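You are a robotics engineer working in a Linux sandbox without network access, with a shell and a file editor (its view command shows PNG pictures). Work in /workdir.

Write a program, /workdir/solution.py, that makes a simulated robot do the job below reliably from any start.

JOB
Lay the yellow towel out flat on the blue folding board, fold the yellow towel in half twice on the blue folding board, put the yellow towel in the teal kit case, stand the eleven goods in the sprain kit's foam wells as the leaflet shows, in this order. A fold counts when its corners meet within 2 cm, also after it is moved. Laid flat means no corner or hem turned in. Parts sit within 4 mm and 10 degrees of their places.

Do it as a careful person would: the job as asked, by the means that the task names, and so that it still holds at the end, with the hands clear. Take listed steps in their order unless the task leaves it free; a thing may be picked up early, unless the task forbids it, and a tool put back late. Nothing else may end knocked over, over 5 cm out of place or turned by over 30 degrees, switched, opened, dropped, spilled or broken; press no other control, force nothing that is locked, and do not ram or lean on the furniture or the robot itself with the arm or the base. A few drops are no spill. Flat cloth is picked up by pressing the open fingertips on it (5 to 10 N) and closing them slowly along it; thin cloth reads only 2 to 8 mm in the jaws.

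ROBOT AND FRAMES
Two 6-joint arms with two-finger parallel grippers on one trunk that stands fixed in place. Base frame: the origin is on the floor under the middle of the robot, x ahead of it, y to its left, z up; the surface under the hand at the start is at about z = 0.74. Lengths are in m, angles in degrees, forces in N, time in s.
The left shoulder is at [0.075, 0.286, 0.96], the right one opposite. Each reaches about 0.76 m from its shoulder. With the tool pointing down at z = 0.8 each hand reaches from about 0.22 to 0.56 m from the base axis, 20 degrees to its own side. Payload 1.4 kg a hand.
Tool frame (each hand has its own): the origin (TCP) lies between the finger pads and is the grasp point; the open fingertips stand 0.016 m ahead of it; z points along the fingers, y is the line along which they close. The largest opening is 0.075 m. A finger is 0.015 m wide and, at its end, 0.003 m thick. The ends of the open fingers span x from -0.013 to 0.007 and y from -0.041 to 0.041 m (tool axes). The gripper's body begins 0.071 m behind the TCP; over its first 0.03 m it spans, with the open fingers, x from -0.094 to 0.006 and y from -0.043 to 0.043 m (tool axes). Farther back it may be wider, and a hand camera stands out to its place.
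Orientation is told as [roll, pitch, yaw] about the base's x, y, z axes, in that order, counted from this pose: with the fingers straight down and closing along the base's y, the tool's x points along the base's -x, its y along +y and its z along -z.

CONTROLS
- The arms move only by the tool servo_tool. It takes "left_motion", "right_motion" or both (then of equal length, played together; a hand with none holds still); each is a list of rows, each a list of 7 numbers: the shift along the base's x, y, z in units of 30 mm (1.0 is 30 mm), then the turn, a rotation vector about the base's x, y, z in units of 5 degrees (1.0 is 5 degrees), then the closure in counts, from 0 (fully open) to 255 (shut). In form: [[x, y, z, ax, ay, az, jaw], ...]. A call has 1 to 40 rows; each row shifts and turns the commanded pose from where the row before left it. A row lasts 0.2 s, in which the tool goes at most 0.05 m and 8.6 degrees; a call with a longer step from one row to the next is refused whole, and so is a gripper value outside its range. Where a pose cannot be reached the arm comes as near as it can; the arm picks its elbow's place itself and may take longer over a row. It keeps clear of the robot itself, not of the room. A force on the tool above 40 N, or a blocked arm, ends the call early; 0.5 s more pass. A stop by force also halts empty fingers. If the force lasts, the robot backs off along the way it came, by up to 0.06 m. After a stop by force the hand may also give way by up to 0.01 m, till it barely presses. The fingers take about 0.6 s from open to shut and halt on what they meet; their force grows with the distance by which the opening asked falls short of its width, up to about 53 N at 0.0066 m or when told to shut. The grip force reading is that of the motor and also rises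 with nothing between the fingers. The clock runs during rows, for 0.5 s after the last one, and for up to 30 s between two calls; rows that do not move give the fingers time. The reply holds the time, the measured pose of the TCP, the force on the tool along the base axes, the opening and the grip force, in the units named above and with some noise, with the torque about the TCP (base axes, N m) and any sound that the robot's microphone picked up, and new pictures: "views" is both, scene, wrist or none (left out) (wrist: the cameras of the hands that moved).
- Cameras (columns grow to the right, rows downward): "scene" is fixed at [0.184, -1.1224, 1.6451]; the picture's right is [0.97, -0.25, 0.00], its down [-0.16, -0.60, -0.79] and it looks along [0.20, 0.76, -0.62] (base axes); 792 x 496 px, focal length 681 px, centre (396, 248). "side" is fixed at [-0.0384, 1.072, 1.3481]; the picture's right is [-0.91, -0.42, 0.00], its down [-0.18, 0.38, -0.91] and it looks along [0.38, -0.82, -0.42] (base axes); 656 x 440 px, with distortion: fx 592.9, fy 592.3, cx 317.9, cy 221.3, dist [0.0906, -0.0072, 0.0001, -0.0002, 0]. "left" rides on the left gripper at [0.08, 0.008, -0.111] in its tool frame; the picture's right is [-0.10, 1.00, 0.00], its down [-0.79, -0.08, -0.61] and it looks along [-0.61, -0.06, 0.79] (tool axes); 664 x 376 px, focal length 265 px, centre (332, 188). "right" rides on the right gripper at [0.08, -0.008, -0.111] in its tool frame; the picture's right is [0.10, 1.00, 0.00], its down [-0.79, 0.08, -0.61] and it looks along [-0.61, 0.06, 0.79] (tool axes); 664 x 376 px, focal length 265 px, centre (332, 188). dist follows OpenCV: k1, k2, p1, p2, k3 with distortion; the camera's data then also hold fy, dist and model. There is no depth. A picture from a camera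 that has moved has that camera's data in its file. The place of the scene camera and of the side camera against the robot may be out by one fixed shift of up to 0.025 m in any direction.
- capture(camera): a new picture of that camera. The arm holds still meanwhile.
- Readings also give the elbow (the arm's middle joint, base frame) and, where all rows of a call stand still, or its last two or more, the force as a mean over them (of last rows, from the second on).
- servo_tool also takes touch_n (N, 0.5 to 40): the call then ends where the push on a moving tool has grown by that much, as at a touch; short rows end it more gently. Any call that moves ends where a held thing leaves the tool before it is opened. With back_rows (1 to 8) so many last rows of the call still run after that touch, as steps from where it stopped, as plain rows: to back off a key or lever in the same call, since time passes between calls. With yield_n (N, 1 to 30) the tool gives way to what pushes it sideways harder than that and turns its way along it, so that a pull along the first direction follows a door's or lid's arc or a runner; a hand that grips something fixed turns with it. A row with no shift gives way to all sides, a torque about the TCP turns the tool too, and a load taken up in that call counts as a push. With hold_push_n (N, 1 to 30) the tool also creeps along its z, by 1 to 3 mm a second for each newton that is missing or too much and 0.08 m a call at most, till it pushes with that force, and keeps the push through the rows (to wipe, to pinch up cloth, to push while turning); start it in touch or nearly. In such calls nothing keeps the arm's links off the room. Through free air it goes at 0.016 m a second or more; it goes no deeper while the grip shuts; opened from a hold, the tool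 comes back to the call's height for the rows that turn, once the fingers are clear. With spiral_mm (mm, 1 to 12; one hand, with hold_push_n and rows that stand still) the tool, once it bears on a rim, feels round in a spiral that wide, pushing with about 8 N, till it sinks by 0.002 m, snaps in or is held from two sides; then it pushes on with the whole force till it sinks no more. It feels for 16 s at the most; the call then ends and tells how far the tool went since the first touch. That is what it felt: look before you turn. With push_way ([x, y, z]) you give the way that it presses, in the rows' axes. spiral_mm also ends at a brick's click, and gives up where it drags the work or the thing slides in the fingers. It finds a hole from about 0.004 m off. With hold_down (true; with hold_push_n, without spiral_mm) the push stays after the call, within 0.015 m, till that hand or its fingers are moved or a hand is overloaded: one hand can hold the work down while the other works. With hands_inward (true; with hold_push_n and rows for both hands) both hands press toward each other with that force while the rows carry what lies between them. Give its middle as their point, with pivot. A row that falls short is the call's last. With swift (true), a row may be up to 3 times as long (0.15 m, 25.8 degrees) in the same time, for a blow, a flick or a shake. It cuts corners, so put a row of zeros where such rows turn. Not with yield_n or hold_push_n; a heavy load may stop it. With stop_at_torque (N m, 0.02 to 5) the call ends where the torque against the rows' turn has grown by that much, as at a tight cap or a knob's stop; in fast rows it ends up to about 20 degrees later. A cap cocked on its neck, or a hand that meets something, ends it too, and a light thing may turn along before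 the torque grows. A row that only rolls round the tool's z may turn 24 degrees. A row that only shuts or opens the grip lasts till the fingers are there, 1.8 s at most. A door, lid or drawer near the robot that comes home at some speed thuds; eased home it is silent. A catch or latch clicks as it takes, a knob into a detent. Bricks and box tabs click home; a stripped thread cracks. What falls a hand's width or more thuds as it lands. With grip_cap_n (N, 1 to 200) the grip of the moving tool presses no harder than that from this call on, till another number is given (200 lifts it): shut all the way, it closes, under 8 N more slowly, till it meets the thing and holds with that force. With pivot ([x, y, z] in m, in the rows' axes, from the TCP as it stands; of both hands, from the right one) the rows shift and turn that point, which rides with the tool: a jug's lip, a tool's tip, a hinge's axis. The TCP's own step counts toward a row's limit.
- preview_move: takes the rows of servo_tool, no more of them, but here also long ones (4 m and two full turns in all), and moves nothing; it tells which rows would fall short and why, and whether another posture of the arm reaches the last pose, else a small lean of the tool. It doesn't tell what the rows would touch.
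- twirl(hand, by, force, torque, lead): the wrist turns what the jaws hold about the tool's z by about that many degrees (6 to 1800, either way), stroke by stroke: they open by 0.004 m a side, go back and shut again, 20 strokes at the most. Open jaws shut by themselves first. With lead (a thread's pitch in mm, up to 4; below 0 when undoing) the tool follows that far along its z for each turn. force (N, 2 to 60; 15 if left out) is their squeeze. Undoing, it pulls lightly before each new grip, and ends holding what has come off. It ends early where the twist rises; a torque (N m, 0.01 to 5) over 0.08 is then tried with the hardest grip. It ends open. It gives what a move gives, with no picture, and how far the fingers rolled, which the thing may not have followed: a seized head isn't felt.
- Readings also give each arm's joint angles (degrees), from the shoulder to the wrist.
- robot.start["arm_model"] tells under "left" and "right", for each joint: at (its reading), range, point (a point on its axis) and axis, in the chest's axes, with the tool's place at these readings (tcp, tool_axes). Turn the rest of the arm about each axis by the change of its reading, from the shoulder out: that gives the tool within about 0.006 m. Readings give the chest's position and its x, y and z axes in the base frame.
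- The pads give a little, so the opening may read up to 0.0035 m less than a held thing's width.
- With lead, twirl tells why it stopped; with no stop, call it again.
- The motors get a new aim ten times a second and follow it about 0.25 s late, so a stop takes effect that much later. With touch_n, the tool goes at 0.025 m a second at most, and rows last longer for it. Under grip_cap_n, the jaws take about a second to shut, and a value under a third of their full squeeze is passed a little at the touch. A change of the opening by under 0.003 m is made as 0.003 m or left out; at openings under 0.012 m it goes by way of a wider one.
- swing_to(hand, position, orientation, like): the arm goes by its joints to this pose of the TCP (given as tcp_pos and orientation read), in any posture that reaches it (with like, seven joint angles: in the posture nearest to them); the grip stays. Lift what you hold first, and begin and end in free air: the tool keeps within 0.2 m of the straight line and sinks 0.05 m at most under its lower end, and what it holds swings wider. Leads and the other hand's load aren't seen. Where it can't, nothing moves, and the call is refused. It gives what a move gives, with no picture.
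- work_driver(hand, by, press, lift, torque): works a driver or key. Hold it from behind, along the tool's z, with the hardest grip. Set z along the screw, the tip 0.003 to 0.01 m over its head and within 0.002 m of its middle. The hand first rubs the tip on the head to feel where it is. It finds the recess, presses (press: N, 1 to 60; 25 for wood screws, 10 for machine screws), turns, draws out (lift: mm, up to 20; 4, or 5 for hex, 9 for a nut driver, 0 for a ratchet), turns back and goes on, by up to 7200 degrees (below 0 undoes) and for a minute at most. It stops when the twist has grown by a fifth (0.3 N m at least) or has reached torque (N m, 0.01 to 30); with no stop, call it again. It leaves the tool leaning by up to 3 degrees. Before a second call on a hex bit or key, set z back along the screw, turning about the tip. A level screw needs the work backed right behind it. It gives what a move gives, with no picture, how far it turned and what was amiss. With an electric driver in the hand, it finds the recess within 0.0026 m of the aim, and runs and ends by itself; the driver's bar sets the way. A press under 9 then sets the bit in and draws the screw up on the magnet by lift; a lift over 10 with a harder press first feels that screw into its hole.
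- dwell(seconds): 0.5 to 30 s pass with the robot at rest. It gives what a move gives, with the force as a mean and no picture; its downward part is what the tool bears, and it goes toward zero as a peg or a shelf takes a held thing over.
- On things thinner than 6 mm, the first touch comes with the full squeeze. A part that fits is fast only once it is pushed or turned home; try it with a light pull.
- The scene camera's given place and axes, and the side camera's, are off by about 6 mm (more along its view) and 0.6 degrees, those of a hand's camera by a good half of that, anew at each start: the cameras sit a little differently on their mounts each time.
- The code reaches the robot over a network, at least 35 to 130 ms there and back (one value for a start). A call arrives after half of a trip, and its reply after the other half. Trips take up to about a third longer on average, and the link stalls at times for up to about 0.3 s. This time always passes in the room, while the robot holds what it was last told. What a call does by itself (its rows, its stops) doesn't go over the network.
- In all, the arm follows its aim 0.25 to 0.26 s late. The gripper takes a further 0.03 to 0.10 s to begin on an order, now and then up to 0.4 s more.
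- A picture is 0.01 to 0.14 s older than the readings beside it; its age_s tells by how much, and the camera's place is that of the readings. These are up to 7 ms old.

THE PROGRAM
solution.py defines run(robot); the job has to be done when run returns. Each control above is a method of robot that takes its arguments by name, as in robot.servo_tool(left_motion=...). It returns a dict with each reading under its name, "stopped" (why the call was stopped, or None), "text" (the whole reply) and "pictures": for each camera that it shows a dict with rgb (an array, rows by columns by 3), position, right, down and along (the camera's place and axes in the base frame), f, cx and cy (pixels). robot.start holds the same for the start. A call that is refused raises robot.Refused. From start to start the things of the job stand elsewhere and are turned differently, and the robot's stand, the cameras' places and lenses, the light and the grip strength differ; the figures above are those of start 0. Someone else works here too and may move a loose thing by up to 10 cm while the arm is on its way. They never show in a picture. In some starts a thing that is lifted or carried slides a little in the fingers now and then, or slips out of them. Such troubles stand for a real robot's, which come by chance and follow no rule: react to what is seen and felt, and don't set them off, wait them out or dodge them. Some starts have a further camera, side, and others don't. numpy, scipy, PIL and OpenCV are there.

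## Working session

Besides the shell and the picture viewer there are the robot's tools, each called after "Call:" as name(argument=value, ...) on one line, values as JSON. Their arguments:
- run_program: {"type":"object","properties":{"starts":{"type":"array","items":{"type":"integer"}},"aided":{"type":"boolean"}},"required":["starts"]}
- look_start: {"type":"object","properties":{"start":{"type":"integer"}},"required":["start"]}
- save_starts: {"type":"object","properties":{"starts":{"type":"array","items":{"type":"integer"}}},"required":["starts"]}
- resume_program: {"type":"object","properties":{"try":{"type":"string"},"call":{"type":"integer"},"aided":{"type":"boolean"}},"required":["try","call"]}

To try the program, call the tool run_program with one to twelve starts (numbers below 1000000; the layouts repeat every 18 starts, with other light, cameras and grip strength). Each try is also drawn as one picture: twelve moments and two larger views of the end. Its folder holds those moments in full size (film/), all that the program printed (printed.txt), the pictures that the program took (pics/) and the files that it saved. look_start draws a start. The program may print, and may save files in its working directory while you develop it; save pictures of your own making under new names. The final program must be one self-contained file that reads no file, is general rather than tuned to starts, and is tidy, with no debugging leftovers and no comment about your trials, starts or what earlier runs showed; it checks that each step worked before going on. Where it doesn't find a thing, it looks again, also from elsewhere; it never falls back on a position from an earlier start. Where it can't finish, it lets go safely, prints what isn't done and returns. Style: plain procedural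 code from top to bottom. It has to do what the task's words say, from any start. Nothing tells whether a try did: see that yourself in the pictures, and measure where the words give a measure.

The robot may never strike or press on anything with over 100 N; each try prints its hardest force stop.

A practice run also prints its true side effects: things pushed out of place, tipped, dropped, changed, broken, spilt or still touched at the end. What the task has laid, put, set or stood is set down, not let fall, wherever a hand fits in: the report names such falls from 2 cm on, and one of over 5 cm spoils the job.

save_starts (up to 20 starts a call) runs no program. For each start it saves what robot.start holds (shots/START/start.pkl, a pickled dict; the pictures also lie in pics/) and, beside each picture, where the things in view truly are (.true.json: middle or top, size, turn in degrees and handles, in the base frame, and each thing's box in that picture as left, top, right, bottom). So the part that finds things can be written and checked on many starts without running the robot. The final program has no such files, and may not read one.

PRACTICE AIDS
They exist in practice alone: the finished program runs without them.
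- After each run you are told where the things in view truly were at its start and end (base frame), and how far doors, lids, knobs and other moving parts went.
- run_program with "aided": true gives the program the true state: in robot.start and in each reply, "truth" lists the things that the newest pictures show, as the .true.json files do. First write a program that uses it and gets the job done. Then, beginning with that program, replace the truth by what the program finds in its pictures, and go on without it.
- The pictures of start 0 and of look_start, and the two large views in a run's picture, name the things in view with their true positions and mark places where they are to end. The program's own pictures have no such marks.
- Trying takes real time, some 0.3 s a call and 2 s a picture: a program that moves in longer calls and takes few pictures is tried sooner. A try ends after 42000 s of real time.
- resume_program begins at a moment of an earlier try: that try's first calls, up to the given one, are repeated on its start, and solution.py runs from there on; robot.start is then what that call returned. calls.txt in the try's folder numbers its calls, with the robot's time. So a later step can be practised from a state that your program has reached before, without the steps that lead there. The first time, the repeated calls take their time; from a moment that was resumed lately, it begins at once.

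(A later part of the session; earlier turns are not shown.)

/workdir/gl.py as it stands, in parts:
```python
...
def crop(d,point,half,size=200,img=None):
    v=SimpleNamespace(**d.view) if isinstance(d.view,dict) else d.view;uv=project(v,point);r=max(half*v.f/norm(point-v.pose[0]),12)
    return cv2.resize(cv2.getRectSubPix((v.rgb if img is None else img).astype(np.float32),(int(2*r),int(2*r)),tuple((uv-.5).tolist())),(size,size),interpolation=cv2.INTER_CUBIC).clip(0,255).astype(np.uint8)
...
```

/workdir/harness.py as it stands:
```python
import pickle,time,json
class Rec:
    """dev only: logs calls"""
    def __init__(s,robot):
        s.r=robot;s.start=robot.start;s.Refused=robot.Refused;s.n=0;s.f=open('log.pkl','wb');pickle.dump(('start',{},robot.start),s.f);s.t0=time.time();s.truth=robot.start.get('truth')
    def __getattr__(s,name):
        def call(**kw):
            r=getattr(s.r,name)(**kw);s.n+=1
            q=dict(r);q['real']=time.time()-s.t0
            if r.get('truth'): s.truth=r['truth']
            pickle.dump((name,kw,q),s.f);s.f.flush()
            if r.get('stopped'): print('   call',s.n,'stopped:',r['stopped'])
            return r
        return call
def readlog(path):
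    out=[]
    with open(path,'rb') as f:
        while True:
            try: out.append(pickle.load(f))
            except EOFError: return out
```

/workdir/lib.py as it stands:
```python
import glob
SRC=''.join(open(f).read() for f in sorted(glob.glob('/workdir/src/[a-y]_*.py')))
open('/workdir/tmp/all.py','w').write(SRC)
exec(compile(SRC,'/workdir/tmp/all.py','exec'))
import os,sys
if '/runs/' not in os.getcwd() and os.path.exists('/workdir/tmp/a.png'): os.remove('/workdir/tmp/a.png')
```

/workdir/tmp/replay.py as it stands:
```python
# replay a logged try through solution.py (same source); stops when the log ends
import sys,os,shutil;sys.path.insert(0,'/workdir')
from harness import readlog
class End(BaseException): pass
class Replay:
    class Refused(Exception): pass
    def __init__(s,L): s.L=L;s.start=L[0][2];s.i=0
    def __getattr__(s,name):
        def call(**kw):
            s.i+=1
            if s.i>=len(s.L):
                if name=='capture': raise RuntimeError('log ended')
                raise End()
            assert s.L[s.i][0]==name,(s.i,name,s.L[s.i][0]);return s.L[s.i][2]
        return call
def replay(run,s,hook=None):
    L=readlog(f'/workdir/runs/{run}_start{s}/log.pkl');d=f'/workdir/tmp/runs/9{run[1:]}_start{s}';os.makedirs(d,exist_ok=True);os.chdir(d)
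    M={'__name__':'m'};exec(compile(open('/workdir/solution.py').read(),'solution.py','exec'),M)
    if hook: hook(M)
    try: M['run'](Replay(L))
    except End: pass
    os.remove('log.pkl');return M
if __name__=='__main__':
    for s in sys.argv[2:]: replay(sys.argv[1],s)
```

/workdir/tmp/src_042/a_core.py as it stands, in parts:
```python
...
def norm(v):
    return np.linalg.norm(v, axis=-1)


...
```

Call:
run_program(starts=[124,125,126,127,128,129,130,131,132,133,134,135])

```text
start 124: the program ran to its end; ended at 614 s after 300 calls; force stops 0; side effects: none; picture: runs/042_start124/film.png
truly, at the start (base frame, m): yellow towel middle [0.397, 0.237, 0.763], its own corners [[0.407, 0.323, 0.749], [0.342, 0.221, 0.749], [0.408, 0.085, 0.749], [0.474, 0.287, 0.75]], 42% lying open; blue folding board top [0.405, 0.25, 0.746], turned -90.0 degrees; teal kit case top [0.325, -0.089, 0.744], turned -92.0 degrees; teal kit case middle [0.388, -0.091, 0.752], turned -92.0 degrees; beige crepe bandage middle [0.426, -0.268, 0.765], turned -81.0 degrees; beige crepe bandage middle [0.485, -0.353, 0.765], turned -47.0 degrees; blue spray can middle [0.642, -0.359, 0.785], turned 17.0 degrees; green balm jar middle [0.577, -0.416, 0.76], turned 86.0 degrees; white strapping roll middle [0.413, -0.35, 0.752], turned -8.0 degrees; white strapping roll middle [0.289, -0.347, 0.752], turned 167.0 degrees; red plaster box middle [0.545, -0.248, 0.767], turned -96.0 degrees; pink saline vial middle [0.282, -0.282, 0.766], turned -154.0 degrees; pink saline vial middle [0.616, -0.149, 0.766], turned 131.0 degrees; pink saline vial middle [0.349, -0.273, 0.766], turned 45.0 degrees; pink saline vial middle [0.617, -0.281, 0.766], turned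 70.0 degrees
truly, at the end (base frame, m): yellow towel middle [0.323, -0.086, 0.757], its own corners [[0.398, -0.026, 0.766], [0.397, -0.014, 0.757], [0.39, -0.026, 0.752], [0.395, -0.036, 0.748]], 27% lying open; blue folding board top [0.405, 0.25, 0.746], turned -90.0 degrees; teal kit case top [0.325, -0.089, 0.744], turned -92.0 degrees; teal kit case middle [0.388, -0.091, 0.752], turned -92.0 degrees; beige crepe bandage middle [0.523, -0.068, 0.769], turned -84.0 degrees; beige crepe bandage middle [0.524, -0.016, 0.769], turned -50.0 degrees; blue spray can middle [0.522, -0.122, 0.789], turned 24.0 degrees; green balm jar middle [0.521, -0.173, 0.764], turned 91.0 degrees; white strapping roll middle [0.465, -0.015, 0.756], turned -10.0 degrees; white strapping roll middle [0.464, -0.068, 0.756], turned 180.0 degrees; red plaster box middle [0.462, -0.11, 0.771], turned -92.0 degrees; pink saline vial middle [0.477, -0.15, 0.77], turned -157.0 degrees; pink saline vial middle [0.447, -0.181, 0.77], turned 123.0 degrees; pink saline vial middle [0.475, -0.181, 0.77], turned 43.0 degrees; pink saline vial middle [0.448, -0.15, 0.77], turned 69.0 degrees

start 125: the program ran to its end; ended at 817 s after 387 calls; force stops 0; side effects: none; picture: runs/042_start125/film.png
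truly, at the start (base frame, m): yellow towel middle [0.34, 0.33, 0.766], its own corners [[0.332, 0.404, 0.749], [0.307, 0.3, 0.749], [0.39, 0.175, 0.749], [0.413, 0.412, 0.75]], 38% lying open; blue folding board top [0.405, 0.35, 0.746], turned -90.0 degrees; teal kit case top [0.341, -0.005, 0.744], turned -89.0 degrees; teal kit case middle [0.404, -0.004, 0.752], turned -89.0 degrees; beige crepe bandage middle [0.228, -0.195, 0.765], turned 74.0 degrees; beige crepe bandage middle [0.303, -0.193, 0.765], turned -131.0 degrees; blue spray can middle [0.564, -0.184, 0.785], turned 8.0 degrees; green balm jar middle [0.534, -0.273, 0.76], turned 87.0 degrees; white strapping roll middle [0.671, -0.23, 0.752], turned -92.0 degrees; white strapping roll middle [0.421, -0.177, 0.752], turned -133.0 degrees; red plaster box middle [0.428, -0.257, 0.767], turned 80.0 degrees; pink saline vial middle [0.313, -0.285, 0.766], turned -39.0 degrees; pink saline vial middle [0.593, -0.305, 0.766], turned 1.0 degrees; pink saline vial middle [0.613, -0.059, 0.766], turned 134.0 degrees; pink saline vial middle [0.353, -0.295, 0.766], turned -141.0 degrees
truly, at the end (base frame, m): yellow towel middle [0.334, -0.003, 0.757], its own corners [[0.399, 0.061, 0.747], [0.392, 0.077, 0.753], [0.403, 0.067, 0.757], [0.399, 0.067, 0.769]], 26% lying open; blue folding board top [0.405, 0.35, 0.746], turned -90.0 degrees; teal kit case top [0.341, -0.005, 0.744], turned -89.0 degrees; teal kit case middle [0.404, -0.005, 0.752], turned -89.0 degrees; beige crepe bandage middle [0.538, 0.024, 0.769], turned 13.0 degrees; beige crepe bandage middle [0.538, 0.075, 0.769], turned -136.0 degrees; blue spray can middle [0.539, -0.029, 0.789], turned 8.0 degrees; green balm jar middle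 [0.539, -0.081, 0.764], turned 86.0 degrees; white strapping roll middle [0.479, 0.023, 0.756], turned -48.0 degrees; white strapping roll middle [0.478, 0.076, 0.756], turned -133.0 degrees; red plaster box middle [0.479, -0.021, 0.771], turned 90.0 degrees; pink saline vial middle [0.495, -0.091, 0.77], turned -38.0 degrees; pink saline vial middle [0.466, -0.061, 0.77], turned 3.0 degrees; pink saline vial middle [0.467, -0.092, 0.77], turned 91.0 degrees; pink saline vial middle [0.495, -0.06, 0.77], turned -139.0 degrees

start 126: the program ran to its end; ended at 1426 s after 637 calls; force stops 0; side effects: none; picture: runs/042_start126/film.png
truly, at the start (base frame, m): yellow towel middle [0.484, 0.161, 0.764], its own corners [[0.491, 0.249, 0.749], [0.431, 0.143, 0.748], [0.468, 0.025, 0.749], [0.57, 0.229, 0.75]], 35% lying open; blue folding board top [0.455, 0.2, 0.746], turned -90.0 degrees; teal kit case top [0.385, -0.151, 0.744], turned -89.0 degrees; teal kit case middle [0.447, -0.149, 0.752], turned -89.0 degrees; beige crepe bandage middle [0.335, -0.411, 0.765], turned -124.0 degrees; beige crepe bandage middle [0.637, -0.318, 0.765], turned -33.0 degrees; blue spray can middle [0.465, -0.419, 0.785], turned 43.0 degrees; green balm jar middle [0.61, -0.478, 0.76], turned 62.0 degrees; white strapping roll middle [0.647, -0.413, 0.752], turned 93.0 degrees; white strapping roll middle [0.44, -0.511, 0.752], turned 53.0 degrees; red plaster box middle [0.462, -0.343, 0.767], turned -37.0 degrees; pink saline vial middle [0.474, -0.294, 0.766], turned -7.0 degrees; pink saline vial middle [0.349, -0.358, 0.766], turned -178.0 degrees; pink saline vial middle [0.577, -0.366, 0.766], turned 151.0 degrees; pink saline vial middle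 [0.313, -0.471, 0.766], turned 5.0 degrees
truly, at the end (base frame, m): yellow towel middle [0.447, -0.166, 0.757], its own corners [[0.524, -0.111, 0.764], [0.521, -0.107, 0.753], [0.523, -0.108, 0.747], [0.526, -0.119, 0.767]], 26% lying open; blue folding board top [0.455, 0.2, 0.746], turned -90.0 degrees; teal kit case top [0.439, -0.163, 0.744], turned -89.0 degrees; teal kit case middle [0.501, -0.162, 0.752], turned -89.0 degrees; beige crepe bandage middle [0.635, -0.08, 0.769], turned -131.0 degrees; beige crepe bandage middle [0.635, -0.134, 0.769], turned -10.0 degrees; blue spray can middle [0.637, -0.188, 0.789], turned 43.0 degrees; green balm jar middle [0.637, -0.241, 0.764], turned 70.0 degrees; white strapping roll middle [0.576, -0.135, 0.756], turned 147.0 degrees; white strapping roll middle [0.576, -0.082, 0.756], turned 53.0 degrees; red plaster box middle [0.577, -0.179, 0.771], turned -91.0 degrees; pink saline vial middle [0.564, -0.25, 0.77], turned -6.0 degrees; pink saline vial middle [0.593, -0.219, 0.77], turned -177.0 degrees; pink saline vial middle [0.594, -0.25, 0.77], turned 153.0 degrees; pink saline vial middle [0.563, -0.219, 0.77], turned 6.0 degrees

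start 127: the program ran to its end; ended at 1171 s after 514 calls; force stops 0; side effects: none; picture: runs/042_start127/film.png
truly, at the start (base frame, m): yellow towel middle [0.399, 0.265, 0.766], its own corners [[0.364, 0.347, 0.749], [0.363, 0.227, 0.75], [0.472, 0.271, 0.754], [0.417, 0.357, 0.749]], 38% lying open; blue folding board top [0.405, 0.25, 0.746], turned -90.0 degrees; teal kit case top [0.328, -0.118, 0.744], turned -83.0 degrees; teal kit case middle [0.39, -0.111, 0.752], turned -83.0 degrees; beige crepe bandage middle [0.376, -0.329, 0.765], turned 164.0 degrees; beige crepe bandage middle [0.446, -0.394, 0.765], turned -107.0 degrees; blue spray can middle [0.242, -0.299, 0.785], turned 178.0 degrees; green balm jar middle [0.326, -0.433, 0.76], turned 59.0 degrees; white strapping roll middle [0.495, -0.287, 0.752], turned 64.0 degrees; white strapping roll middle [0.246, -0.373, 0.752], turned -144.0 degrees; red plaster box middle [0.629, -0.352, 0.767], turned 67.0 degrees; pink saline vial middle [0.619, -0.125, 0.766], turned -108.0 degrees; pink saline vial middle [0.704, -0.347, 0.766], turned -109.0 degrees; pink saline vial middle [0.548, -0.377, 0.766], turned 77.0 degrees; pink saline vial middle [0.604, -0.246, 0.766], turned -39.0 degrees
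truly, at the end (base frame, m): yellow towel middle [0.326, -0.113, 0.756], its own corners [[0.396, -0.043, 0.762], [0.382, -0.043, 0.765], [0.392, -0.05, 0.747], [0.392, -0.038, 0.757]], 26% lying open; blue folding board top [0.405, 0.25, 0.746], turned -90.0 degrees; teal kit case top [0.328, -0.118, 0.744], turned -83.0 degrees; teal kit case middle [0.39, -0.111, 0.752], turned -83.0 degrees; beige crepe bandage middle [0.515, -0.016, 0.769], turned 170.0 degrees; beige crepe bandage middle [0.521, -0.069, 0.769], turned -102.0 degrees; blue spray can middle [0.528, -0.123, 0.789], turned 125.0 degrees; green balm jar middle [0.533, -0.176, 0.764], turned 58.0 degrees; white strapping roll middle [0.462, -0.078, 0.756], turned 70.0 degrees; white strapping roll middle [0.456, -0.023, 0.756], turned -93.0 degrees; red plaster box middle [0.469, -0.121, 0.771], turned 97.0 degrees; pink saline vial middle [0.458, -0.161, 0.77], turned -115.0 degrees; pink saline vial middle [0.462, -0.193, 0.77], turned -85.0 degrees; pink saline vial middle [0.487, -0.157, 0.77], turned 159.0 degrees; pink saline vial middle [0.49, -0.188, 0.77], turned 51.0 degrees

start 128: the program ran to its end; ended at 1008 s after 456 calls; force stops 0; side effects: none; picture: runs/042_start128/film.png
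truly, at the start (base frame, m): yellow towel middle [0.408, 0.326, 0.767], its own corners [[0.359, 0.409, 0.749], [0.38, 0.289, 0.749], [0.486, 0.227, 0.749], [0.434, 0.41, 0.749]], 35% lying open; blue folding board top [0.455, 0.35, 0.746], turned -90.0 degrees; teal kit case top [0.376, 0.015, 0.744], turned -95.0 degrees; teal kit case middle [0.439, 0.009, 0.752], turned -95.0 degrees; beige crepe bandage middle [0.456, -0.177, 0.765], turned 105.0 degrees; beige crepe bandage middle [0.367, -0.161, 0.765], turned -7.0 degrees; blue spray can middle [0.51, -0.264, 0.785], turned -131.0 degrees; green balm jar middle [0.635, -0.343, 0.76], turned 33.0 degrees; white strapping roll middle [0.593, -0.239, 0.752], turned 39.0 degrees; white strapping roll middle [0.457, -0.386, 0.752], turned 90.0 degrees; red plaster box middle [0.597, -0.166, 0.767], turned 72.0 degrees; pink saline vial middle [0.264, -0.19, 0.766], turned 137.0 degrees; pink saline vial middle [0.38, -0.24, 0.766], turned 103.0 degrees; pink saline vial middle [0.313, -0.164, 0.766], turned 104.0 degrees; pink saline vial middle [0.417, -0.301, 0.766], turned 24.0 degrees
truly, at the end (base frame, m): yellow towel middle [0.375, 0.019, 0.758], its own corners [[0.446, 0.083, 0.747], [0.438, 0.085, 0.755], [0.443, 0.086, 0.76], [0.445, 0.073, 0.765]], 25% lying open; blue folding board top [0.455, 0.35, 0.746], turned -90.0 degrees; teal kit case top [0.376, 0.015, 0.744], turned -95.0 degrees; teal kit case middle [0.439, 0.009, 0.752], turned -95.0 degrees; beige crepe bandage middle [0.58, 0.078, 0.769], turned 99.0 degrees; beige crepe bandage middle [0.575, 0.024, 0.769], turned -2.0 degrees; blue spray can middle [0.571, -0.028, 0.789], turned -138.0 degrees; green balm jar middle [0.567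, -0.081, 0.764], turned 28.0 degrees; white strapping roll middle [0.522, 0.081, 0.756], turned 34.0 degrees; white strapping roll middle [0.517, 0.028, 0.756], turned 85.0 degrees; red plaster box middle [0.512, -0.015, 0.771], turned 85.0 degrees; pink saline vial middle [0.524, -0.054, 0.77], turned 132.0 degrees; pink saline vial middle [0.494, -0.052, 0.77], turned 100.0 degrees; pink saline vial middle [0.522, -0.085, 0.77], turned 100.0 degrees; pink saline vial middle [0.493, -0.084, 0.77], turned 20.0 degrees

start 129: the program ran to its end; ended at 1200 s after 522 calls; force stops 0; side effects: none; picture: runs/042_start129/film.png
truly, at the start (base frame, m): yellow towel middle [0.337, 0.341, 0.763], its own corners [[0.314, 0.432, 0.749], [0.291, 0.312, 0.748], [0.392, 0.185, 0.749], [0.41, 0.408, 0.749]], 43% lying open; blue folding board top [0.355, 0.35, 0.746], turned -90.0 degrees; teal kit case top [0.257, 0.024, 0.744], turned -89.0 degrees; teal kit case middle [0.319, 0.025, 0.752], turned -89.0 degrees; beige crepe bandage middle [0.177, -0.277, 0.765], turned 18.0 degrees; beige crepe bandage middle [0.466, -0.339, 0.765], turned 82.0 degrees; blue spray can middle [0.368, -0.284, 0.785], turned -136.0 degrees; green balm jar middle [0.306, -0.375, 0.76], turned -137.0 degrees; white strapping roll middle [0.456, -0.27, 0.752], turned 60.0 degrees; white strapping roll middle [0.324, -0.145, 0.752], turned 154.0 degrees; red plaster box middle [0.433, -0.204, 0.767], turned -81.0 degrees; pink saline vial middle [0.319, -0.212, 0.766], turned 92.0 degrees; pink saline vial middle [0.515, -0.24, 0.766], turned 150.0 degrees; pink saline vial middle [0.556, -0.28, 0.766], turned -105.0 degrees; pink saline vial middle [0.399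, -0.372, 0.766], turned -7.0 degrees
truly, at the end (base frame, m): yellow towel middle [0.253, 0.018, 0.757], its own corners [[0.317, 0.093, 0.761], [0.308, 0.084, 0.77], [0.308, 0.094, 0.747], [0.311, 0.095, 0.756]], 25% lying open; blue folding board top [0.355, 0.35, 0.746], turned -90.0 degrees; teal kit case top [0.257, 0.024, 0.744], turned -89.0 degrees; teal kit case middle [0.319, 0.025, 0.752], turned -89.0 degrees; beige crepe bandage middle [0.453, 0.054, 0.769], turned -49.0 degrees; beige crepe bandage middle [0.453, 0.106, 0.769], turned 87.0 degrees; blue spray can middle [0.454, 0.001, 0.789], turned -135.0 degrees; green balm jar middle [0.455, -0.051, 0.764], turned -136.0 degrees; white strapping roll middle [0.393, 0.106, 0.756], turned 55.0 degrees; white strapping roll middle [0.395, 0.052, 0.756], turned -4.0 degrees; red plaster box middle [0.396, 0.008, 0.771], turned -89.0 degrees; pink saline vial middle [0.412, -0.06, 0.77], turned 94.0 degrees; pink saline vial middle [0.383, -0.062, 0.77], turned 152.0 degrees; pink saline vial middle [0.382, -0.031, 0.77], turned -103.0 degrees; pink saline vial middle [0.412, -0.03, 0.77], turned 9.0 degrees

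start 130: the program ran to its end; ended at 1655 s after 706 calls; force stops 0; side effects: none; picture: runs/042_start130/film.png
truly, at the start (base frame, m): yellow towel middle [0.395, 0.272, 0.763], its own corners [[0.387, 0.357, 0.749], [0.334, 0.247, 0.749], [0.462, 0.127, 0.749], [0.454, 0.323, 0.749]], 46% lying open; blue folding board top [0.405, 0.25, 0.746], turned -90.0 degrees; teal kit case top [0.306, -0.077, 0.744], turned -92.0 degrees; teal kit case middle [0.369, -0.079, 0.752], turned -92.0 degrees; beige crepe bandage middle [0.325, -0.295, 0.765], turned 122.0 degrees; beige crepe bandage middle [0.508, -0.339, 0.765], turned -109.0 degrees; blue spray can middle [0.382, -0.46, 0.785], turned -139.0 degrees; green balm jar middle [0.579, -0.245, 0.76], turned 69.0 degrees; white strapping roll middle [0.578, -0.456, 0.752], turned -117.0 degrees; white strapping roll middle [0.403, -0.375, 0.752], turned 60.0 degrees; red plaster box middle [0.239, -0.337, 0.767], turned 135.0 degrees; pink saline vial middle [0.337, -0.406, 0.766], turned 150.0 degrees; pink saline vial middle [0.277, -0.49, 0.766], turned -40.0 degrees; pink saline vial middle [0.662, -0.318, 0.766], turned 133.0 degrees; pink saline vial middle [0.643, -0.359, 0.766], turned 125.0 degrees
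truly, at the end (base frame, m): yellow towel middle [0.306, -0.076, 0.756], its own corners [[0.372, -0.005, 0.753], [0.38, -0.006, 0.76], [0.375, -0.021, 0.775], [0.373, -0.01, 0.747]], 27% lying open; blue folding board top [0.405, 0.25, 0.746], turned -90.0 degrees; teal kit case top [0.306, -0.077, 0.744], turned -92.0 degrees; teal kit case middle [0.369, -0.079, 0.752], turned -92.0 degrees; beige crepe bandage middle [0.506, -0.005, 0.769], turned 120.0 degrees; beige crepe bandage middle [0.504, -0.058, 0.769], turned -112.0 degrees; blue spray can middle [0.503, -0.11, 0.789], turned -143.0 degrees; green balm jar middle [0.5, -0.163, 0.764], turned 65.0 degrees; white strapping roll middle [0.445, -0.058, 0.756], turned -159.0 degrees; white strapping roll middle [0.448, -0.004, 0.756], turned 97.0 degrees; red plaster box middle [0.443, -0.101, 0.771], turned -92.0 degrees; pink saline vial middle [0.458, -0.14, 0.77], turned 178.0 degrees; pink saline vial middle [0.456, -0.17, 0.77], turned -6.0 degrees; pink saline vial middle [0.426, -0.17, 0.77], turned 139.0 degrees; pink saline vial middle [0.428, -0.139, 0.77], turned 122.0 degrees

start 131: the program ran to its end; ended at 766 s after 349 calls; force stops 0; side effects: none; picture: runs/042_start131/film.png
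truly, at the start (base frame, m): yellow towel middle [0.378, 0.231, 0.763], its own corners [[0.373, 0.321, 0.749], [0.329, 0.204, 0.749], [0.368, 0.112, 0.772], [0.458, 0.285, 0.749]], 34% lying open; blue folding board top [0.405, 0.2, 0.746], turned -90.0 degrees; teal kit case top [0.312, -0.127, 0.744], turned -90.0 degrees; teal kit case middle [0.375, -0.127, 0.752], turned -90.0 degrees; beige crepe bandage middle [0.223, -0.321, 0.765], turned 98.0 degrees; beige crepe bandage middle [0.442, -0.366, 0.765], turned -90.0 degrees; blue spray can middle [0.548, -0.344, 0.785], turned -57.0 degrees; green balm jar middle [0.308, -0.521, 0.76], turned 176.0 degrees; white strapping roll middle [0.318, -0.329, 0.752], turned -147.0 degrees; white strapping roll middle [0.393, -0.298, 0.752], turned -165.0 degrees; red plaster box middle [0.549, -0.423, 0.767], turned -6.0 degrees; pink saline vial middle [0.255, -0.459, 0.766], turned -81.0 degrees; pink saline vial middle [0.497, -0.354, 0.766], turned 143.0 degrees; pink saline vial middle [0.583, -0.271, 0.766], turned -25.0 degrees; pink saline vial middle [0.632, -0.263, 0.766], turned 38.0 degrees
truly, at the end (base frame, m): yellow towel middle [0.308, -0.119, 0.758], its own corners [[0.37, -0.05, 0.747], [0.369, -0.049, 0.769], [0.369, -0.04, 0.767], [0.364, -0.05, 0.754]], 25% lying open; blue folding board top [0.405, 0.2, 0.746], turned -90.0 degrees; teal kit case top [0.312, -0.127, 0.744], turned -90.0 degrees; teal kit case middle [0.375, -0.127, 0.752], turned -90.0 degrees; beige crepe bandage middle [0.509, -0.101, 0.769], turned -37.0 degrees; beige crepe bandage middle [0.509, -0.048, 0.769], turned -93.0 degrees; blue spray can middle [0.51, -0.155, 0.789], turned -57.0 degrees; green balm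 jar middle [0.51, -0.208, 0.764], turned 175.0 degrees; white strapping roll middle [0.452, -0.102, 0.756], turned -147.0 degrees; white strapping roll middle [0.451, -0.05, 0.756], turned -142.0 degrees; red plaster box middle [0.45, -0.144, 0.771], turned 90.0 degrees; pink saline vial middle [0.465, -0.184, 0.77], turned -34.0 degrees; pink saline vial middle [0.465, -0.215, 0.77], turned 143.0 degrees; pink saline vial middle [0.436, -0.185, 0.77], turned -26.0 degrees; pink saline vial middle [0.436, -0.216, 0.77], turned 36.0 degrees

start 132: the program ran to its end; ended at 1182 s after 542 calls; force stops 0; side effects: none; picture: runs/042_start132/film.png
truly, at the start (base frame, m): yellow towel middle [0.496, 0.319, 0.767], its own corners [[0.468, 0.394, 0.749], [0.47, 0.284, 0.749], [0.556, 0.2, 0.796], [0.539, 0.406, 0.749]], 37% lying open; blue folding board top [0.455, 0.3, 0.746], turned -90.0 degrees; teal kit case top [0.424, -0.032, 0.744], turned -90.0 degrees; teal kit case middle [0.487, -0.032, 0.752], turned -90.0 degrees; beige crepe bandage middle [0.486, -0.387, 0.765], turned 67.0 degrees; beige crepe bandage middle [0.61, -0.195, 0.765], turned -18.0 degrees; blue spray can middle [0.571, -0.401, 0.785], turned -25.0 degrees; green balm jar middle [0.379, -0.392, 0.76], turned 169.0 degrees; white strapping roll middle [0.435, -0.207, 0.752], turned -123.0 degrees; white strapping roll middle [0.338, -0.23, 0.752], turned -73.0 degrees; red plaster box middle [0.603, -0.313, 0.767], turned 149.0 degrees; pink saline vial middle [0.314, -0.359, 0.766], turned 30.0 degrees; pink saline vial middle [0.506, -0.25, 0.766], turned -140.0 degrees; pink saline vial middle [0.53, -0.301, 0.766], turned -74.0 degrees; pink saline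 vial middle [0.427, -0.281, 0.766], turned 111.0 degrees
truly, at the end (base frame, m): yellow towel middle [0.419, -0.031, 0.756], its own corners [[0.493, 0.022, 0.773], [0.486, 0.034, 0.747], [0.486, 0.039, 0.755], [0.494, 0.038, 0.765]], 26% lying open; blue folding board top [0.455, 0.3, 0.746], turned -90.0 degrees; teal kit case top [0.424, -0.033, 0.744], turned -90.0 degrees; teal kit case middle [0.487, -0.032, 0.752], turned -90.0 degrees; beige crepe bandage middle [0.621, 0.048, 0.769], turned 67.0 degrees; beige crepe bandage middle [0.621, -0.004, 0.769], turned 18.0 degrees; blue spray can middle [0.622, -0.059, 0.789], turned -25.0 degrees; green balm jar middle [0.622, -0.112, 0.764], turned 169.0 degrees; white strapping roll middle [0.562, -0.006, 0.756], turned -92.0 degrees; white strapping roll middle [0.56, 0.048, 0.756], turned -69.0 degrees; red plaster box middle [0.563, -0.049, 0.771], turned 90.0 degrees; pink saline vial middle [0.548, -0.09, 0.77], turned 0.0 degrees; pink saline vial middle [0.578, -0.09, 0.77], turned -140.0 degrees; pink saline vial middle [0.578, -0.121, 0.77], turned -75.0 degrees; pink saline vial middle [0.549, -0.12, 0.77], turned 57.0 degrees

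start 133: the program ran to its end; ended at 1371 s after 635 calls; force stops 0; side effects: none; picture: runs/042_start133/film.png
truly, at the start (base frame, m): yellow towel middle [0.38, 0.325, 0.766], its own corners [[0.336, 0.399, 0.749], [0.36, 0.285, 0.748], [0.507, 0.227, 0.749], [0.407, 0.406, 0.749]], 41% lying open; blue folding board top [0.355, 0.35, 0.746], turned -90.0 degrees; teal kit case top [0.284, 0.028, 0.744], turned -90.0 degrees; teal kit case middle [0.347, 0.028, 0.752], turned -90.0 degrees; beige crepe bandage middle [0.25, -0.212, 0.765], turned -116.0 degrees; beige crepe bandage middle [0.402, -0.32, 0.765], turned -118.0 degrees; blue spray can middle [0.465, -0.296, 0.785], turned 175.0 degrees; green balm jar middle [0.314, -0.315, 0.76], turned 150.0 degrees; white strapping roll middle [0.436, -0.15, 0.752], turned 137.0 degrees; white strapping roll middle [0.214, -0.31, 0.752], turned -73.0 degrees; red plaster box middle [0.566, -0.17, 0.767], turned 71.0 degrees; pink saline vial middle [0.294, -0.134, 0.766], turned 149.0 degrees; pink saline vial middle [0.59, -0.059, 0.766], turned -1.0 degrees; pink saline vial middle [0.511, -0.291, 0.766], turned 131.0 degrees; pink saline vial middle [0.512, -0.169, 0.766], turned -13.0 degrees
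truly, at the end (base frame, m): yellow towel middle [0.284, 0.03, 0.757], its own corners [[0.349, 0.106, 0.765], [0.343, 0.107, 0.753], [0.347, 0.103, 0.748], [0.349, 0.093, 0.772]], 26% lying open; blue folding board top [0.355, 0.35, 0.746], turned -90.0 degrees; teal kit case top [0.284, 0.028, 0.744], turned -90.0 degrees; teal kit case middle [0.347, 0.028, 0.752], turned -90.0 degrees; beige crepe bandage middle [0.481, 0.055, 0.769], turned -146.0 degrees; beige crepe bandage middle [0.482, 0.107, 0.769], turned -119.0 degrees; blue spray can middle [0.481, 0.002, 0.789], turned 175.0 degrees; green balm jar middle [0.481, -0.05, 0.764], turned 150.0 degrees; white strapping roll middle [0.423, 0.107, 0.756], turned 139.0 degrees; white strapping roll middle [0.422, 0.054, 0.756], turned -88.0 degrees; red plaster box middle [0.422, 0.012, 0.771], turned 90.0 degrees; pink saline vial middle [0.408, -0.029, 0.77], turned -167.0 degrees; pink saline vial middle [0.408, -0.059, 0.77], turned -15.0 degrees; pink saline vial middle [0.437, -0.059, 0.77], turned 132.0 degrees; pink saline vial middle [0.438, -0.028, 0.77], turned -13.0 degrees

start 134: the program ran to its end; ended at 681 s after 320 calls; force stops 0; side effects: none; picture: runs/042_start134/film.png
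truly, at the start (base frame, m): yellow towel middle [0.353, 0.254, 0.764], its own corners [[0.352, 0.348, 0.749], [0.3, 0.232, 0.749], [0.345, 0.116, 0.749], [0.429, 0.313, 0.749]], 34% lying open; blue folding board top [0.355, 0.25, 0.746], turned -90.0 degrees; teal kit case top [0.275, -0.091, 0.744], turned -89.0 degrees; teal kit case middle [0.337, -0.09, 0.752], turned -89.0 degrees; beige crepe bandage middle [0.226, -0.282, 0.765], turned -110.0 degrees; beige crepe bandage middle [0.297, -0.349, 0.765], turned -16.0 degrees; blue spray can middle [0.568, -0.32, 0.785], turned -39.0 degrees; green balm jar middle [0.461, -0.493, 0.76], turned 81.0 degrees; white strapping roll middle [0.334, -0.453, 0.752], turned 60.0 degrees; white strapping roll middle [0.401, -0.396, 0.752], turned 0.0 degrees; red plaster box middle [0.465, -0.293, 0.767], turned 28.0 degrees; pink saline vial middle [0.318, -0.246, 0.766], turned -135.0 degrees; pink saline vial middle [0.4, -0.255, 0.766], turned 14.0 degrees; pink saline vial middle [0.528, -0.235, 0.766], turned 1.0 degrees; pink saline vial middle [0.25, -0.485, 0.766], turned 96.0 degrees
truly, at the end (base frame, m): yellow towel middle [0.268, -0.084, 0.757], its own corners [[0.332, -0.024, 0.765], [0.329, -0.011, 0.761], [0.333, -0.014, 0.753], [0.333, -0.012, 0.747]], 25% lying open; blue folding board top [0.355, 0.25, 0.746], turned -90.0 degrees; teal kit case top [0.275, -0.091, 0.744], turned -89.0 degrees; teal kit case middle [0.337, -0.09, 0.752], turned -89.0 degrees; beige crepe bandage middle [0.471, -0.06, 0.769], turned 123.0 degrees; beige crepe bandage middle [0.47, -0.007, 0.769], turned -16.0 degrees; blue spray can middle [0.474, -0.114, 0.789], turned -38.0 degrees; green balm jar middle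 [0.474, -0.164, 0.764], turned 82.0 degrees; white strapping roll middle [0.411, -0.012, 0.756], turned 113.0 degrees; white strapping roll middle [0.412, -0.063, 0.756], turned 0.0 degrees; red plaster box middle [0.413, -0.105, 0.771], turned 92.0 degrees; pink saline vial middle [0.401, -0.177, 0.77], turned -141.0 degrees; pink saline vial middle [0.429, -0.144, 0.77], turned 15.0 degrees; pink saline vial middle [0.43, -0.175, 0.77], turned 2.0 degrees; pink saline vial middle [0.4, -0.146, 0.77], turned 98.0 degrees

start 135: the program ran to its end; ended at 672 s after 311 calls; force stops 0; side effects: none; picture: runs/042_start135/film.png
truly, at the start (base frame, m): yellow towel middle [0.484, 0.253, 0.764], its own corners [[0.482, 0.336, 0.749], [0.431, 0.223, 0.749], [0.489, 0.122, 0.753], [0.547, 0.31, 0.749]], 35% lying open; blue folding board top [0.455, 0.3, 0.746], turned -90.0 degrees; teal kit case top [0.365, -0.081, 0.744], turned -89.0 degrees; teal kit case middle [0.427, -0.08, 0.752], turned -89.0 degrees; beige crepe bandage middle [0.284, -0.276, 0.765], turned -137.0 degrees; beige crepe bandage middle [0.505, -0.276, 0.765], turned -102.0 degrees; blue spray can middle [0.666, -0.255, 0.785], turned 173.0 degrees; green balm jar middle [0.397, -0.31, 0.76], turned 124.0 degrees; white strapping roll middle [0.585, -0.311, 0.752], turned 12.0 degrees; white strapping roll middle [0.593, -0.402, 0.752], turned 104.0 degrees; red plaster box middle [0.724, -0.347, 0.767], turned -92.0 degrees; pink saline vial middle [0.688, -0.06, 0.766], turned -113.0 degrees; pink saline vial middle [0.564, -0.257, 0.766], turned 85.0 degrees; pink saline vial middle [0.656, -0.126, 0.766], turned 51.0 degrees; pink saline vial middle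 [0.526, -0.397, 0.766], turned -16.0 degrees
truly, at the end (base frame, m): yellow towel middle [0.367, -0.075, 0.756], its own corners [[0.433, -0.015, 0.766], [0.434, -0.006, 0.747], [0.434, -0.004, 0.754], [0.436, -0.002, 0.76]], 25% lying open; blue folding board top [0.455, 0.3, 0.746], turned -90.0 degrees; teal kit case top [0.365, -0.081, 0.744], turned -89.0 degrees; teal kit case middle [0.427, -0.08, 0.752], turned -89.0 degrees; beige crepe bandage middle [0.562, -0.052, 0.769], turned -143.0 degrees; beige crepe bandage middle [0.561, 0.001, 0.769], turned -102.0 degrees; blue spray can middle [0.562, -0.106, 0.789], turned 175.0 degrees; green balm jar middle [0.564, -0.159, 0.764], turned 126.0 degrees; white strapping roll middle [0.501, 0.001, 0.756], turned 33.0 degrees; white strapping roll middle [0.502, -0.053, 0.756], turned 140.0 degrees; red plaster box middle [0.504, -0.098, 0.771], turned -88.0 degrees; pink saline vial middle [0.489, -0.168, 0.77], turned -119.0 degrees; pink saline vial middle [0.519, -0.166, 0.77], turned 161.0 degrees; pink saline vial middle [0.49, -0.137, 0.77], turned 37.0 degrees; pink saline vial middle [0.518, -0.136, 0.77], turned 8.0 degrees
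```

```bash
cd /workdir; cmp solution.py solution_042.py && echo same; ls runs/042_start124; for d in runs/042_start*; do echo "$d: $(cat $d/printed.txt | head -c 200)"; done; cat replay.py
```

```text
same
calls.txt
film
film.png
pics
printed.txt
solution.py
runs/042_start124: 
runs/042_start125: 
runs/042_start126: 
runs/042_start127: 
runs/042_start128: 
runs/042_start129: 
runs/042_start130: 
runs/042_start131: 
runs/042_start132: 
runs/042_start133: 
runs/042_start134: 
runs/042_start135: 
"""dev: replay the pictures of a clean run (pics/*.png + json) through the calibration"""
import sys;sys.path.insert(0,'/workdir')
exec(open('/workdir/lib.py').read())
import pickle,json,glob
np.set_printoptions(precision=3,suppress=True,linewidth=220)
def boot(s):
    rb=SimpleNamespace(start=pickle.load(open(f'/workdir/shots/{s}/start.pkl','rb')));set_up(rb);begin_calibration(rb.start['pictures']);S.reply=dict(S.reply)
    S.missed,S.failed,S.looked_from,S.handled=[],[],[],True
def pics(r,s): return sorted(f for f in glob.glob(f'/workdir/runs/{r}_start{s}/pics/*.png') if '/000_' not in f)
def view_of(f,width=.0699):
    cam=f.split('_')[-1][:-4];p=json.load(open(f[:-3]+'json'));p['rgb']=cv2.imread(f)[...,::-1]
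    if cam in HANDS: S.reply[cam+'_gripper_width']=width
    v=make_view(cam,p)
    if cam in HANDS: S.q[cam]=v.q
    locate(v)
    if cam in HANDS: S.slack[cam]=v.slack[:6]
    return v
def mm(v): return (np.asarray(v)*1000).round().astype(int).tolist()
```

```bash
cd /workdir; cat > tmp/judge042.py <<'E'
import numpy as np
W={'b':[(.135,.0795),(.135,.0265)],'c':[(.135,-.0265)],'j':[(.135,-.0787)],'r':[(.076,.0795),(.076,.0265)],'x':[(.076,-.0177)],'v':[(.0911,-.0568),(.0911,-.0878),(.0611,-.0568),(.0611,-.0878)]}
R={
124:("398 -26 397 -14 390 -26 395 -36","388 -91 -92","523 -68 524 -16 522 -122 521 -173 465 -15 464 -68 462 -110 477 -150 447 -181 475 -181 448 -150",-92),
125:("399 61 392 77 403 67 399 67","404 -5 -89","538 24 538 75 539 -29 539 -81 479 23 478 76 479 -21 495 -91 466 -61 467 -92 495 -60",90),
126:("524 -111 521 -107 523 -108 526 -119","501 -162 -89","635 -80 635 -134 637 -188 637 -241 576 -135 576 -82 577 -179 564 -250 593 -219 594 -250 563 -219",-91),
127:("396 -43 382 -43 392 -50 392 -38","390 -111 -83","515 -16 521 -69 528 -123 533 -176 462 -78 456 -23 469 -121 458 -161 462 -193 487 -157 490 -188",97),
128:("446 83 438 85 443 86 445 73","439 9 -95","580 78 575 24 571 -28 567 -81 522 81 517 28 512 -15 524 -54 494 -52 522 -85 493 -84",85),
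129:("317 93 308 84 308 94 311 95","319 25 -89","453 54 453 106 454 1 455 -51 393 106 395 52 396 8 412 -60 383 -62 382 -31 412 -30",-89),
130:("372 -5 380 -6 375 -21 373 -10","369 -79 -92","506 -5 504 -58 503 -110 500 -163 445 -58 448 -4 443 -101 458 -140 456 -170 426 -170 428 -139",-92),
131:("370 -50 369 -49 369 -40 364 -50","375 -127 -90","509 -101 509 -48 510 -155 510 -208 452 -102 451 -50 450 -144 465 -184 465 -215 436 -185 436 -216",90),
132:("493 22 486 34 486 39 494 38","487 -32 -90","621 48 621 -4 622 -59 622 -112 562 -6 560 48 563 -49 548 -90 578 -90 578 -121 549 -120",90),
133:("349 106 343 107 347 103 349 93","347 28 -90","481 55 482 107 481 2 481 -50 423 107 422 54 422 12 408 -29 408 -59 437 -59 438 -28",90),
134:("332 -24 329 -11 333 -14 333 -12","337 -90 -89","471 -60 470 -7 474 -114 474 -164 411 -12 412 -63 413 -105 401 -177 429 -144 430 -175 400 -146",92),
135:("433 -15 434 -6 434 -4 436 -2","427 -80 -89","562 -52 561 1 562 -106 564 -159 501 1 502 -53 504 -98 489 -168 519 -166 490 -137 518 -136",-88)}
n=lambda s:np.array(s.split(),float)
for s,(c,k,g,y) in R.items():
    c=n(c).reshape(4,2);k=n(k);g=n(g).reshape(11,2);a=np.radians(k[2]+90);L=(g-k[:2])@np.array([[np.cos(a),-np.sin(a)],[np.sin(a),np.cos(a)]])
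    e=[np.linalg.norm(np.array(W[t])*1000-p,axis=1).min() for t,p in zip('bbcjrrxvvvv',L)]
    print(s,'corners %.1f'%np.linalg.norm(c[:,None]-c,axis=2).max(),'worst good %.1f mm'%max(e),'box turn %d'%((y-k[2]+90)%180-90))
E
python3 tmp/judge042.py; python3 - <<'E'
from PIL import Image,ImageDraw
import glob
W=Image.new('RGB',(4*380,3*300))
for k,d in enumerate(sorted(glob.glob('/workdir/runs/042_start*'))):
    f=sorted(glob.glob(d+'/film/*'))[-1];i=Image.open(f).convert('RGB');w,h=i.size
    i=i.crop((int(w*.3),int(h*.12),int(w*.82),int(h*.78))).resize((380,300),Image.LANCZOS);ImageDraw.Draw(i).text((3,3),d[-3:]+' '+f.split('/')[-1],fill=(255,0,0));W.paste(i,(k%4*380,k//4*300))
W.save('/workdir/tmp/a.png')
E
```

```text
124 corners 22.1 worst good 1.9 mm box turn 0
125 corners 17.5 worst good 1.9 mm box turn -1
126 corners 13.0 worst good 2.7 mm box turn -2
127 corners 14.0 worst good 3.4 mm box turn 0
128 corners 13.9 worst good 1.7 mm box turn 0
129 corners 12.7 worst good 1.4 mm box turn 0
130 corners 16.3 worst good 3.0 mm box turn 0
131 corners 11.2 worst good 2.5 mm box turn 0
132 corners 18.4 worst good 3.0 mm box turn 0
133 corners 15.2 worst good 2.0 mm box turn 0
134 corners 13.3 worst good 2.9 mm box turn 1
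135 corners 13.3 worst good 2.7 mm box turn 1
```

View /workdir/tmp/a.png

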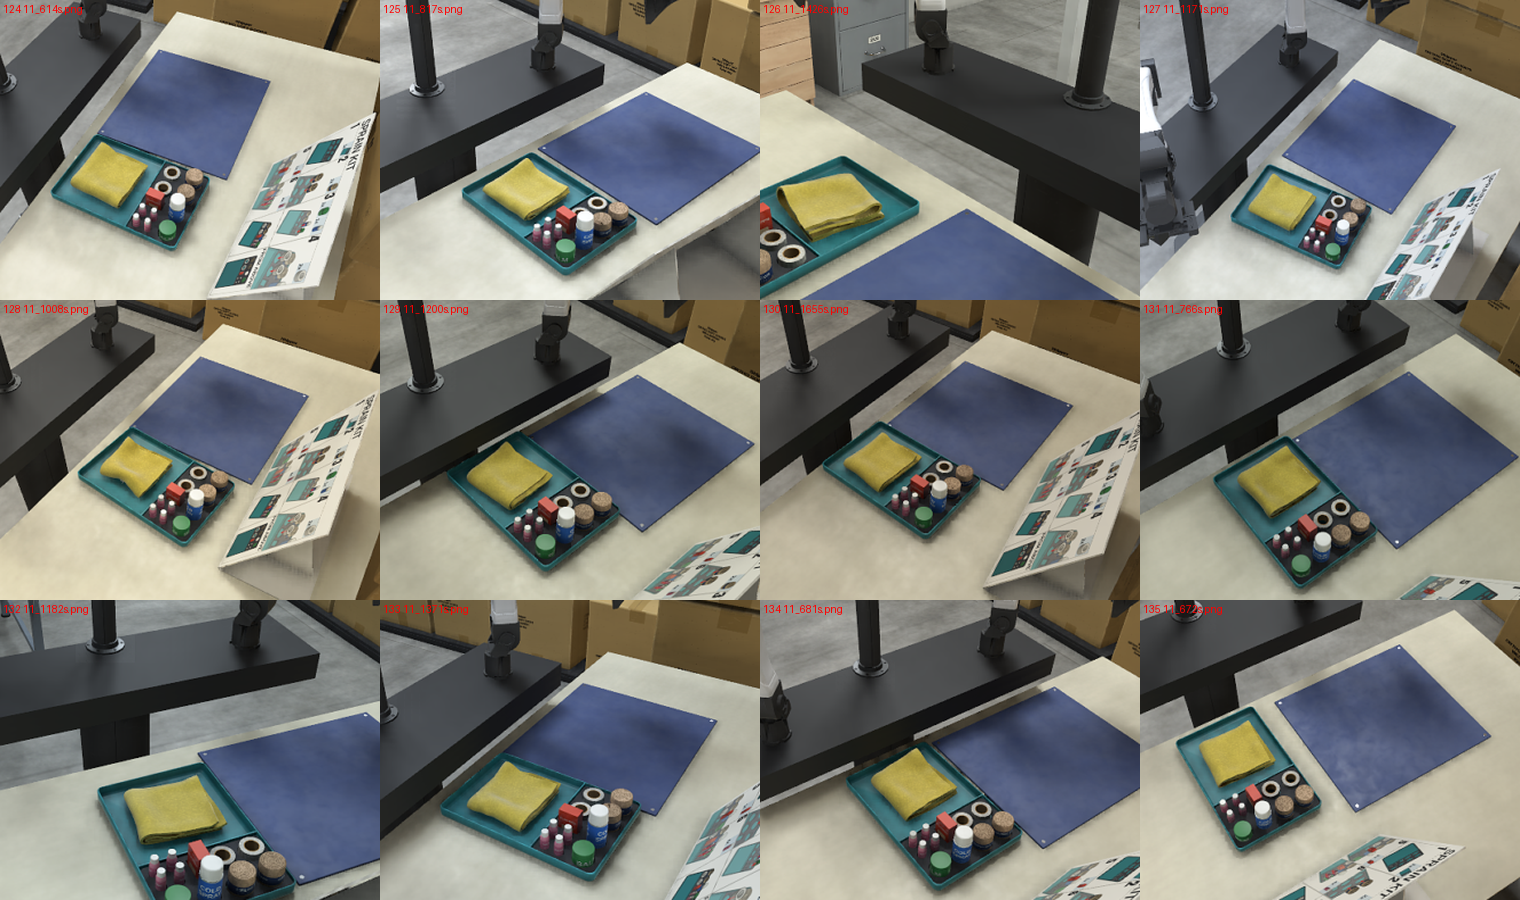

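```bash
cd /workdir && cmp solution.py solution_042.py && wc -l solution.py && ls && ls -d */ | head -50
```

```text
2547 solution.py
__pycache__
brief.py
calls.py
carrydev.py
dev.py
dev_stub.py
devlib.py
exp27.py
exp29.py
exp32.py
exp34.py
exp35.py
fake.py
gl.py
gooddev.py
harness.py
joints.py
lib.py
maps.py
offline.py
pics
replay.py
runs
shots
solution.py
solution_031.py
solution_042.py
src
start0
tb.py
tile.py
tmp
towdev.py
viz.py
__pycache__/
pics/
runs/
shots/
src/
start0/
tmp/
```

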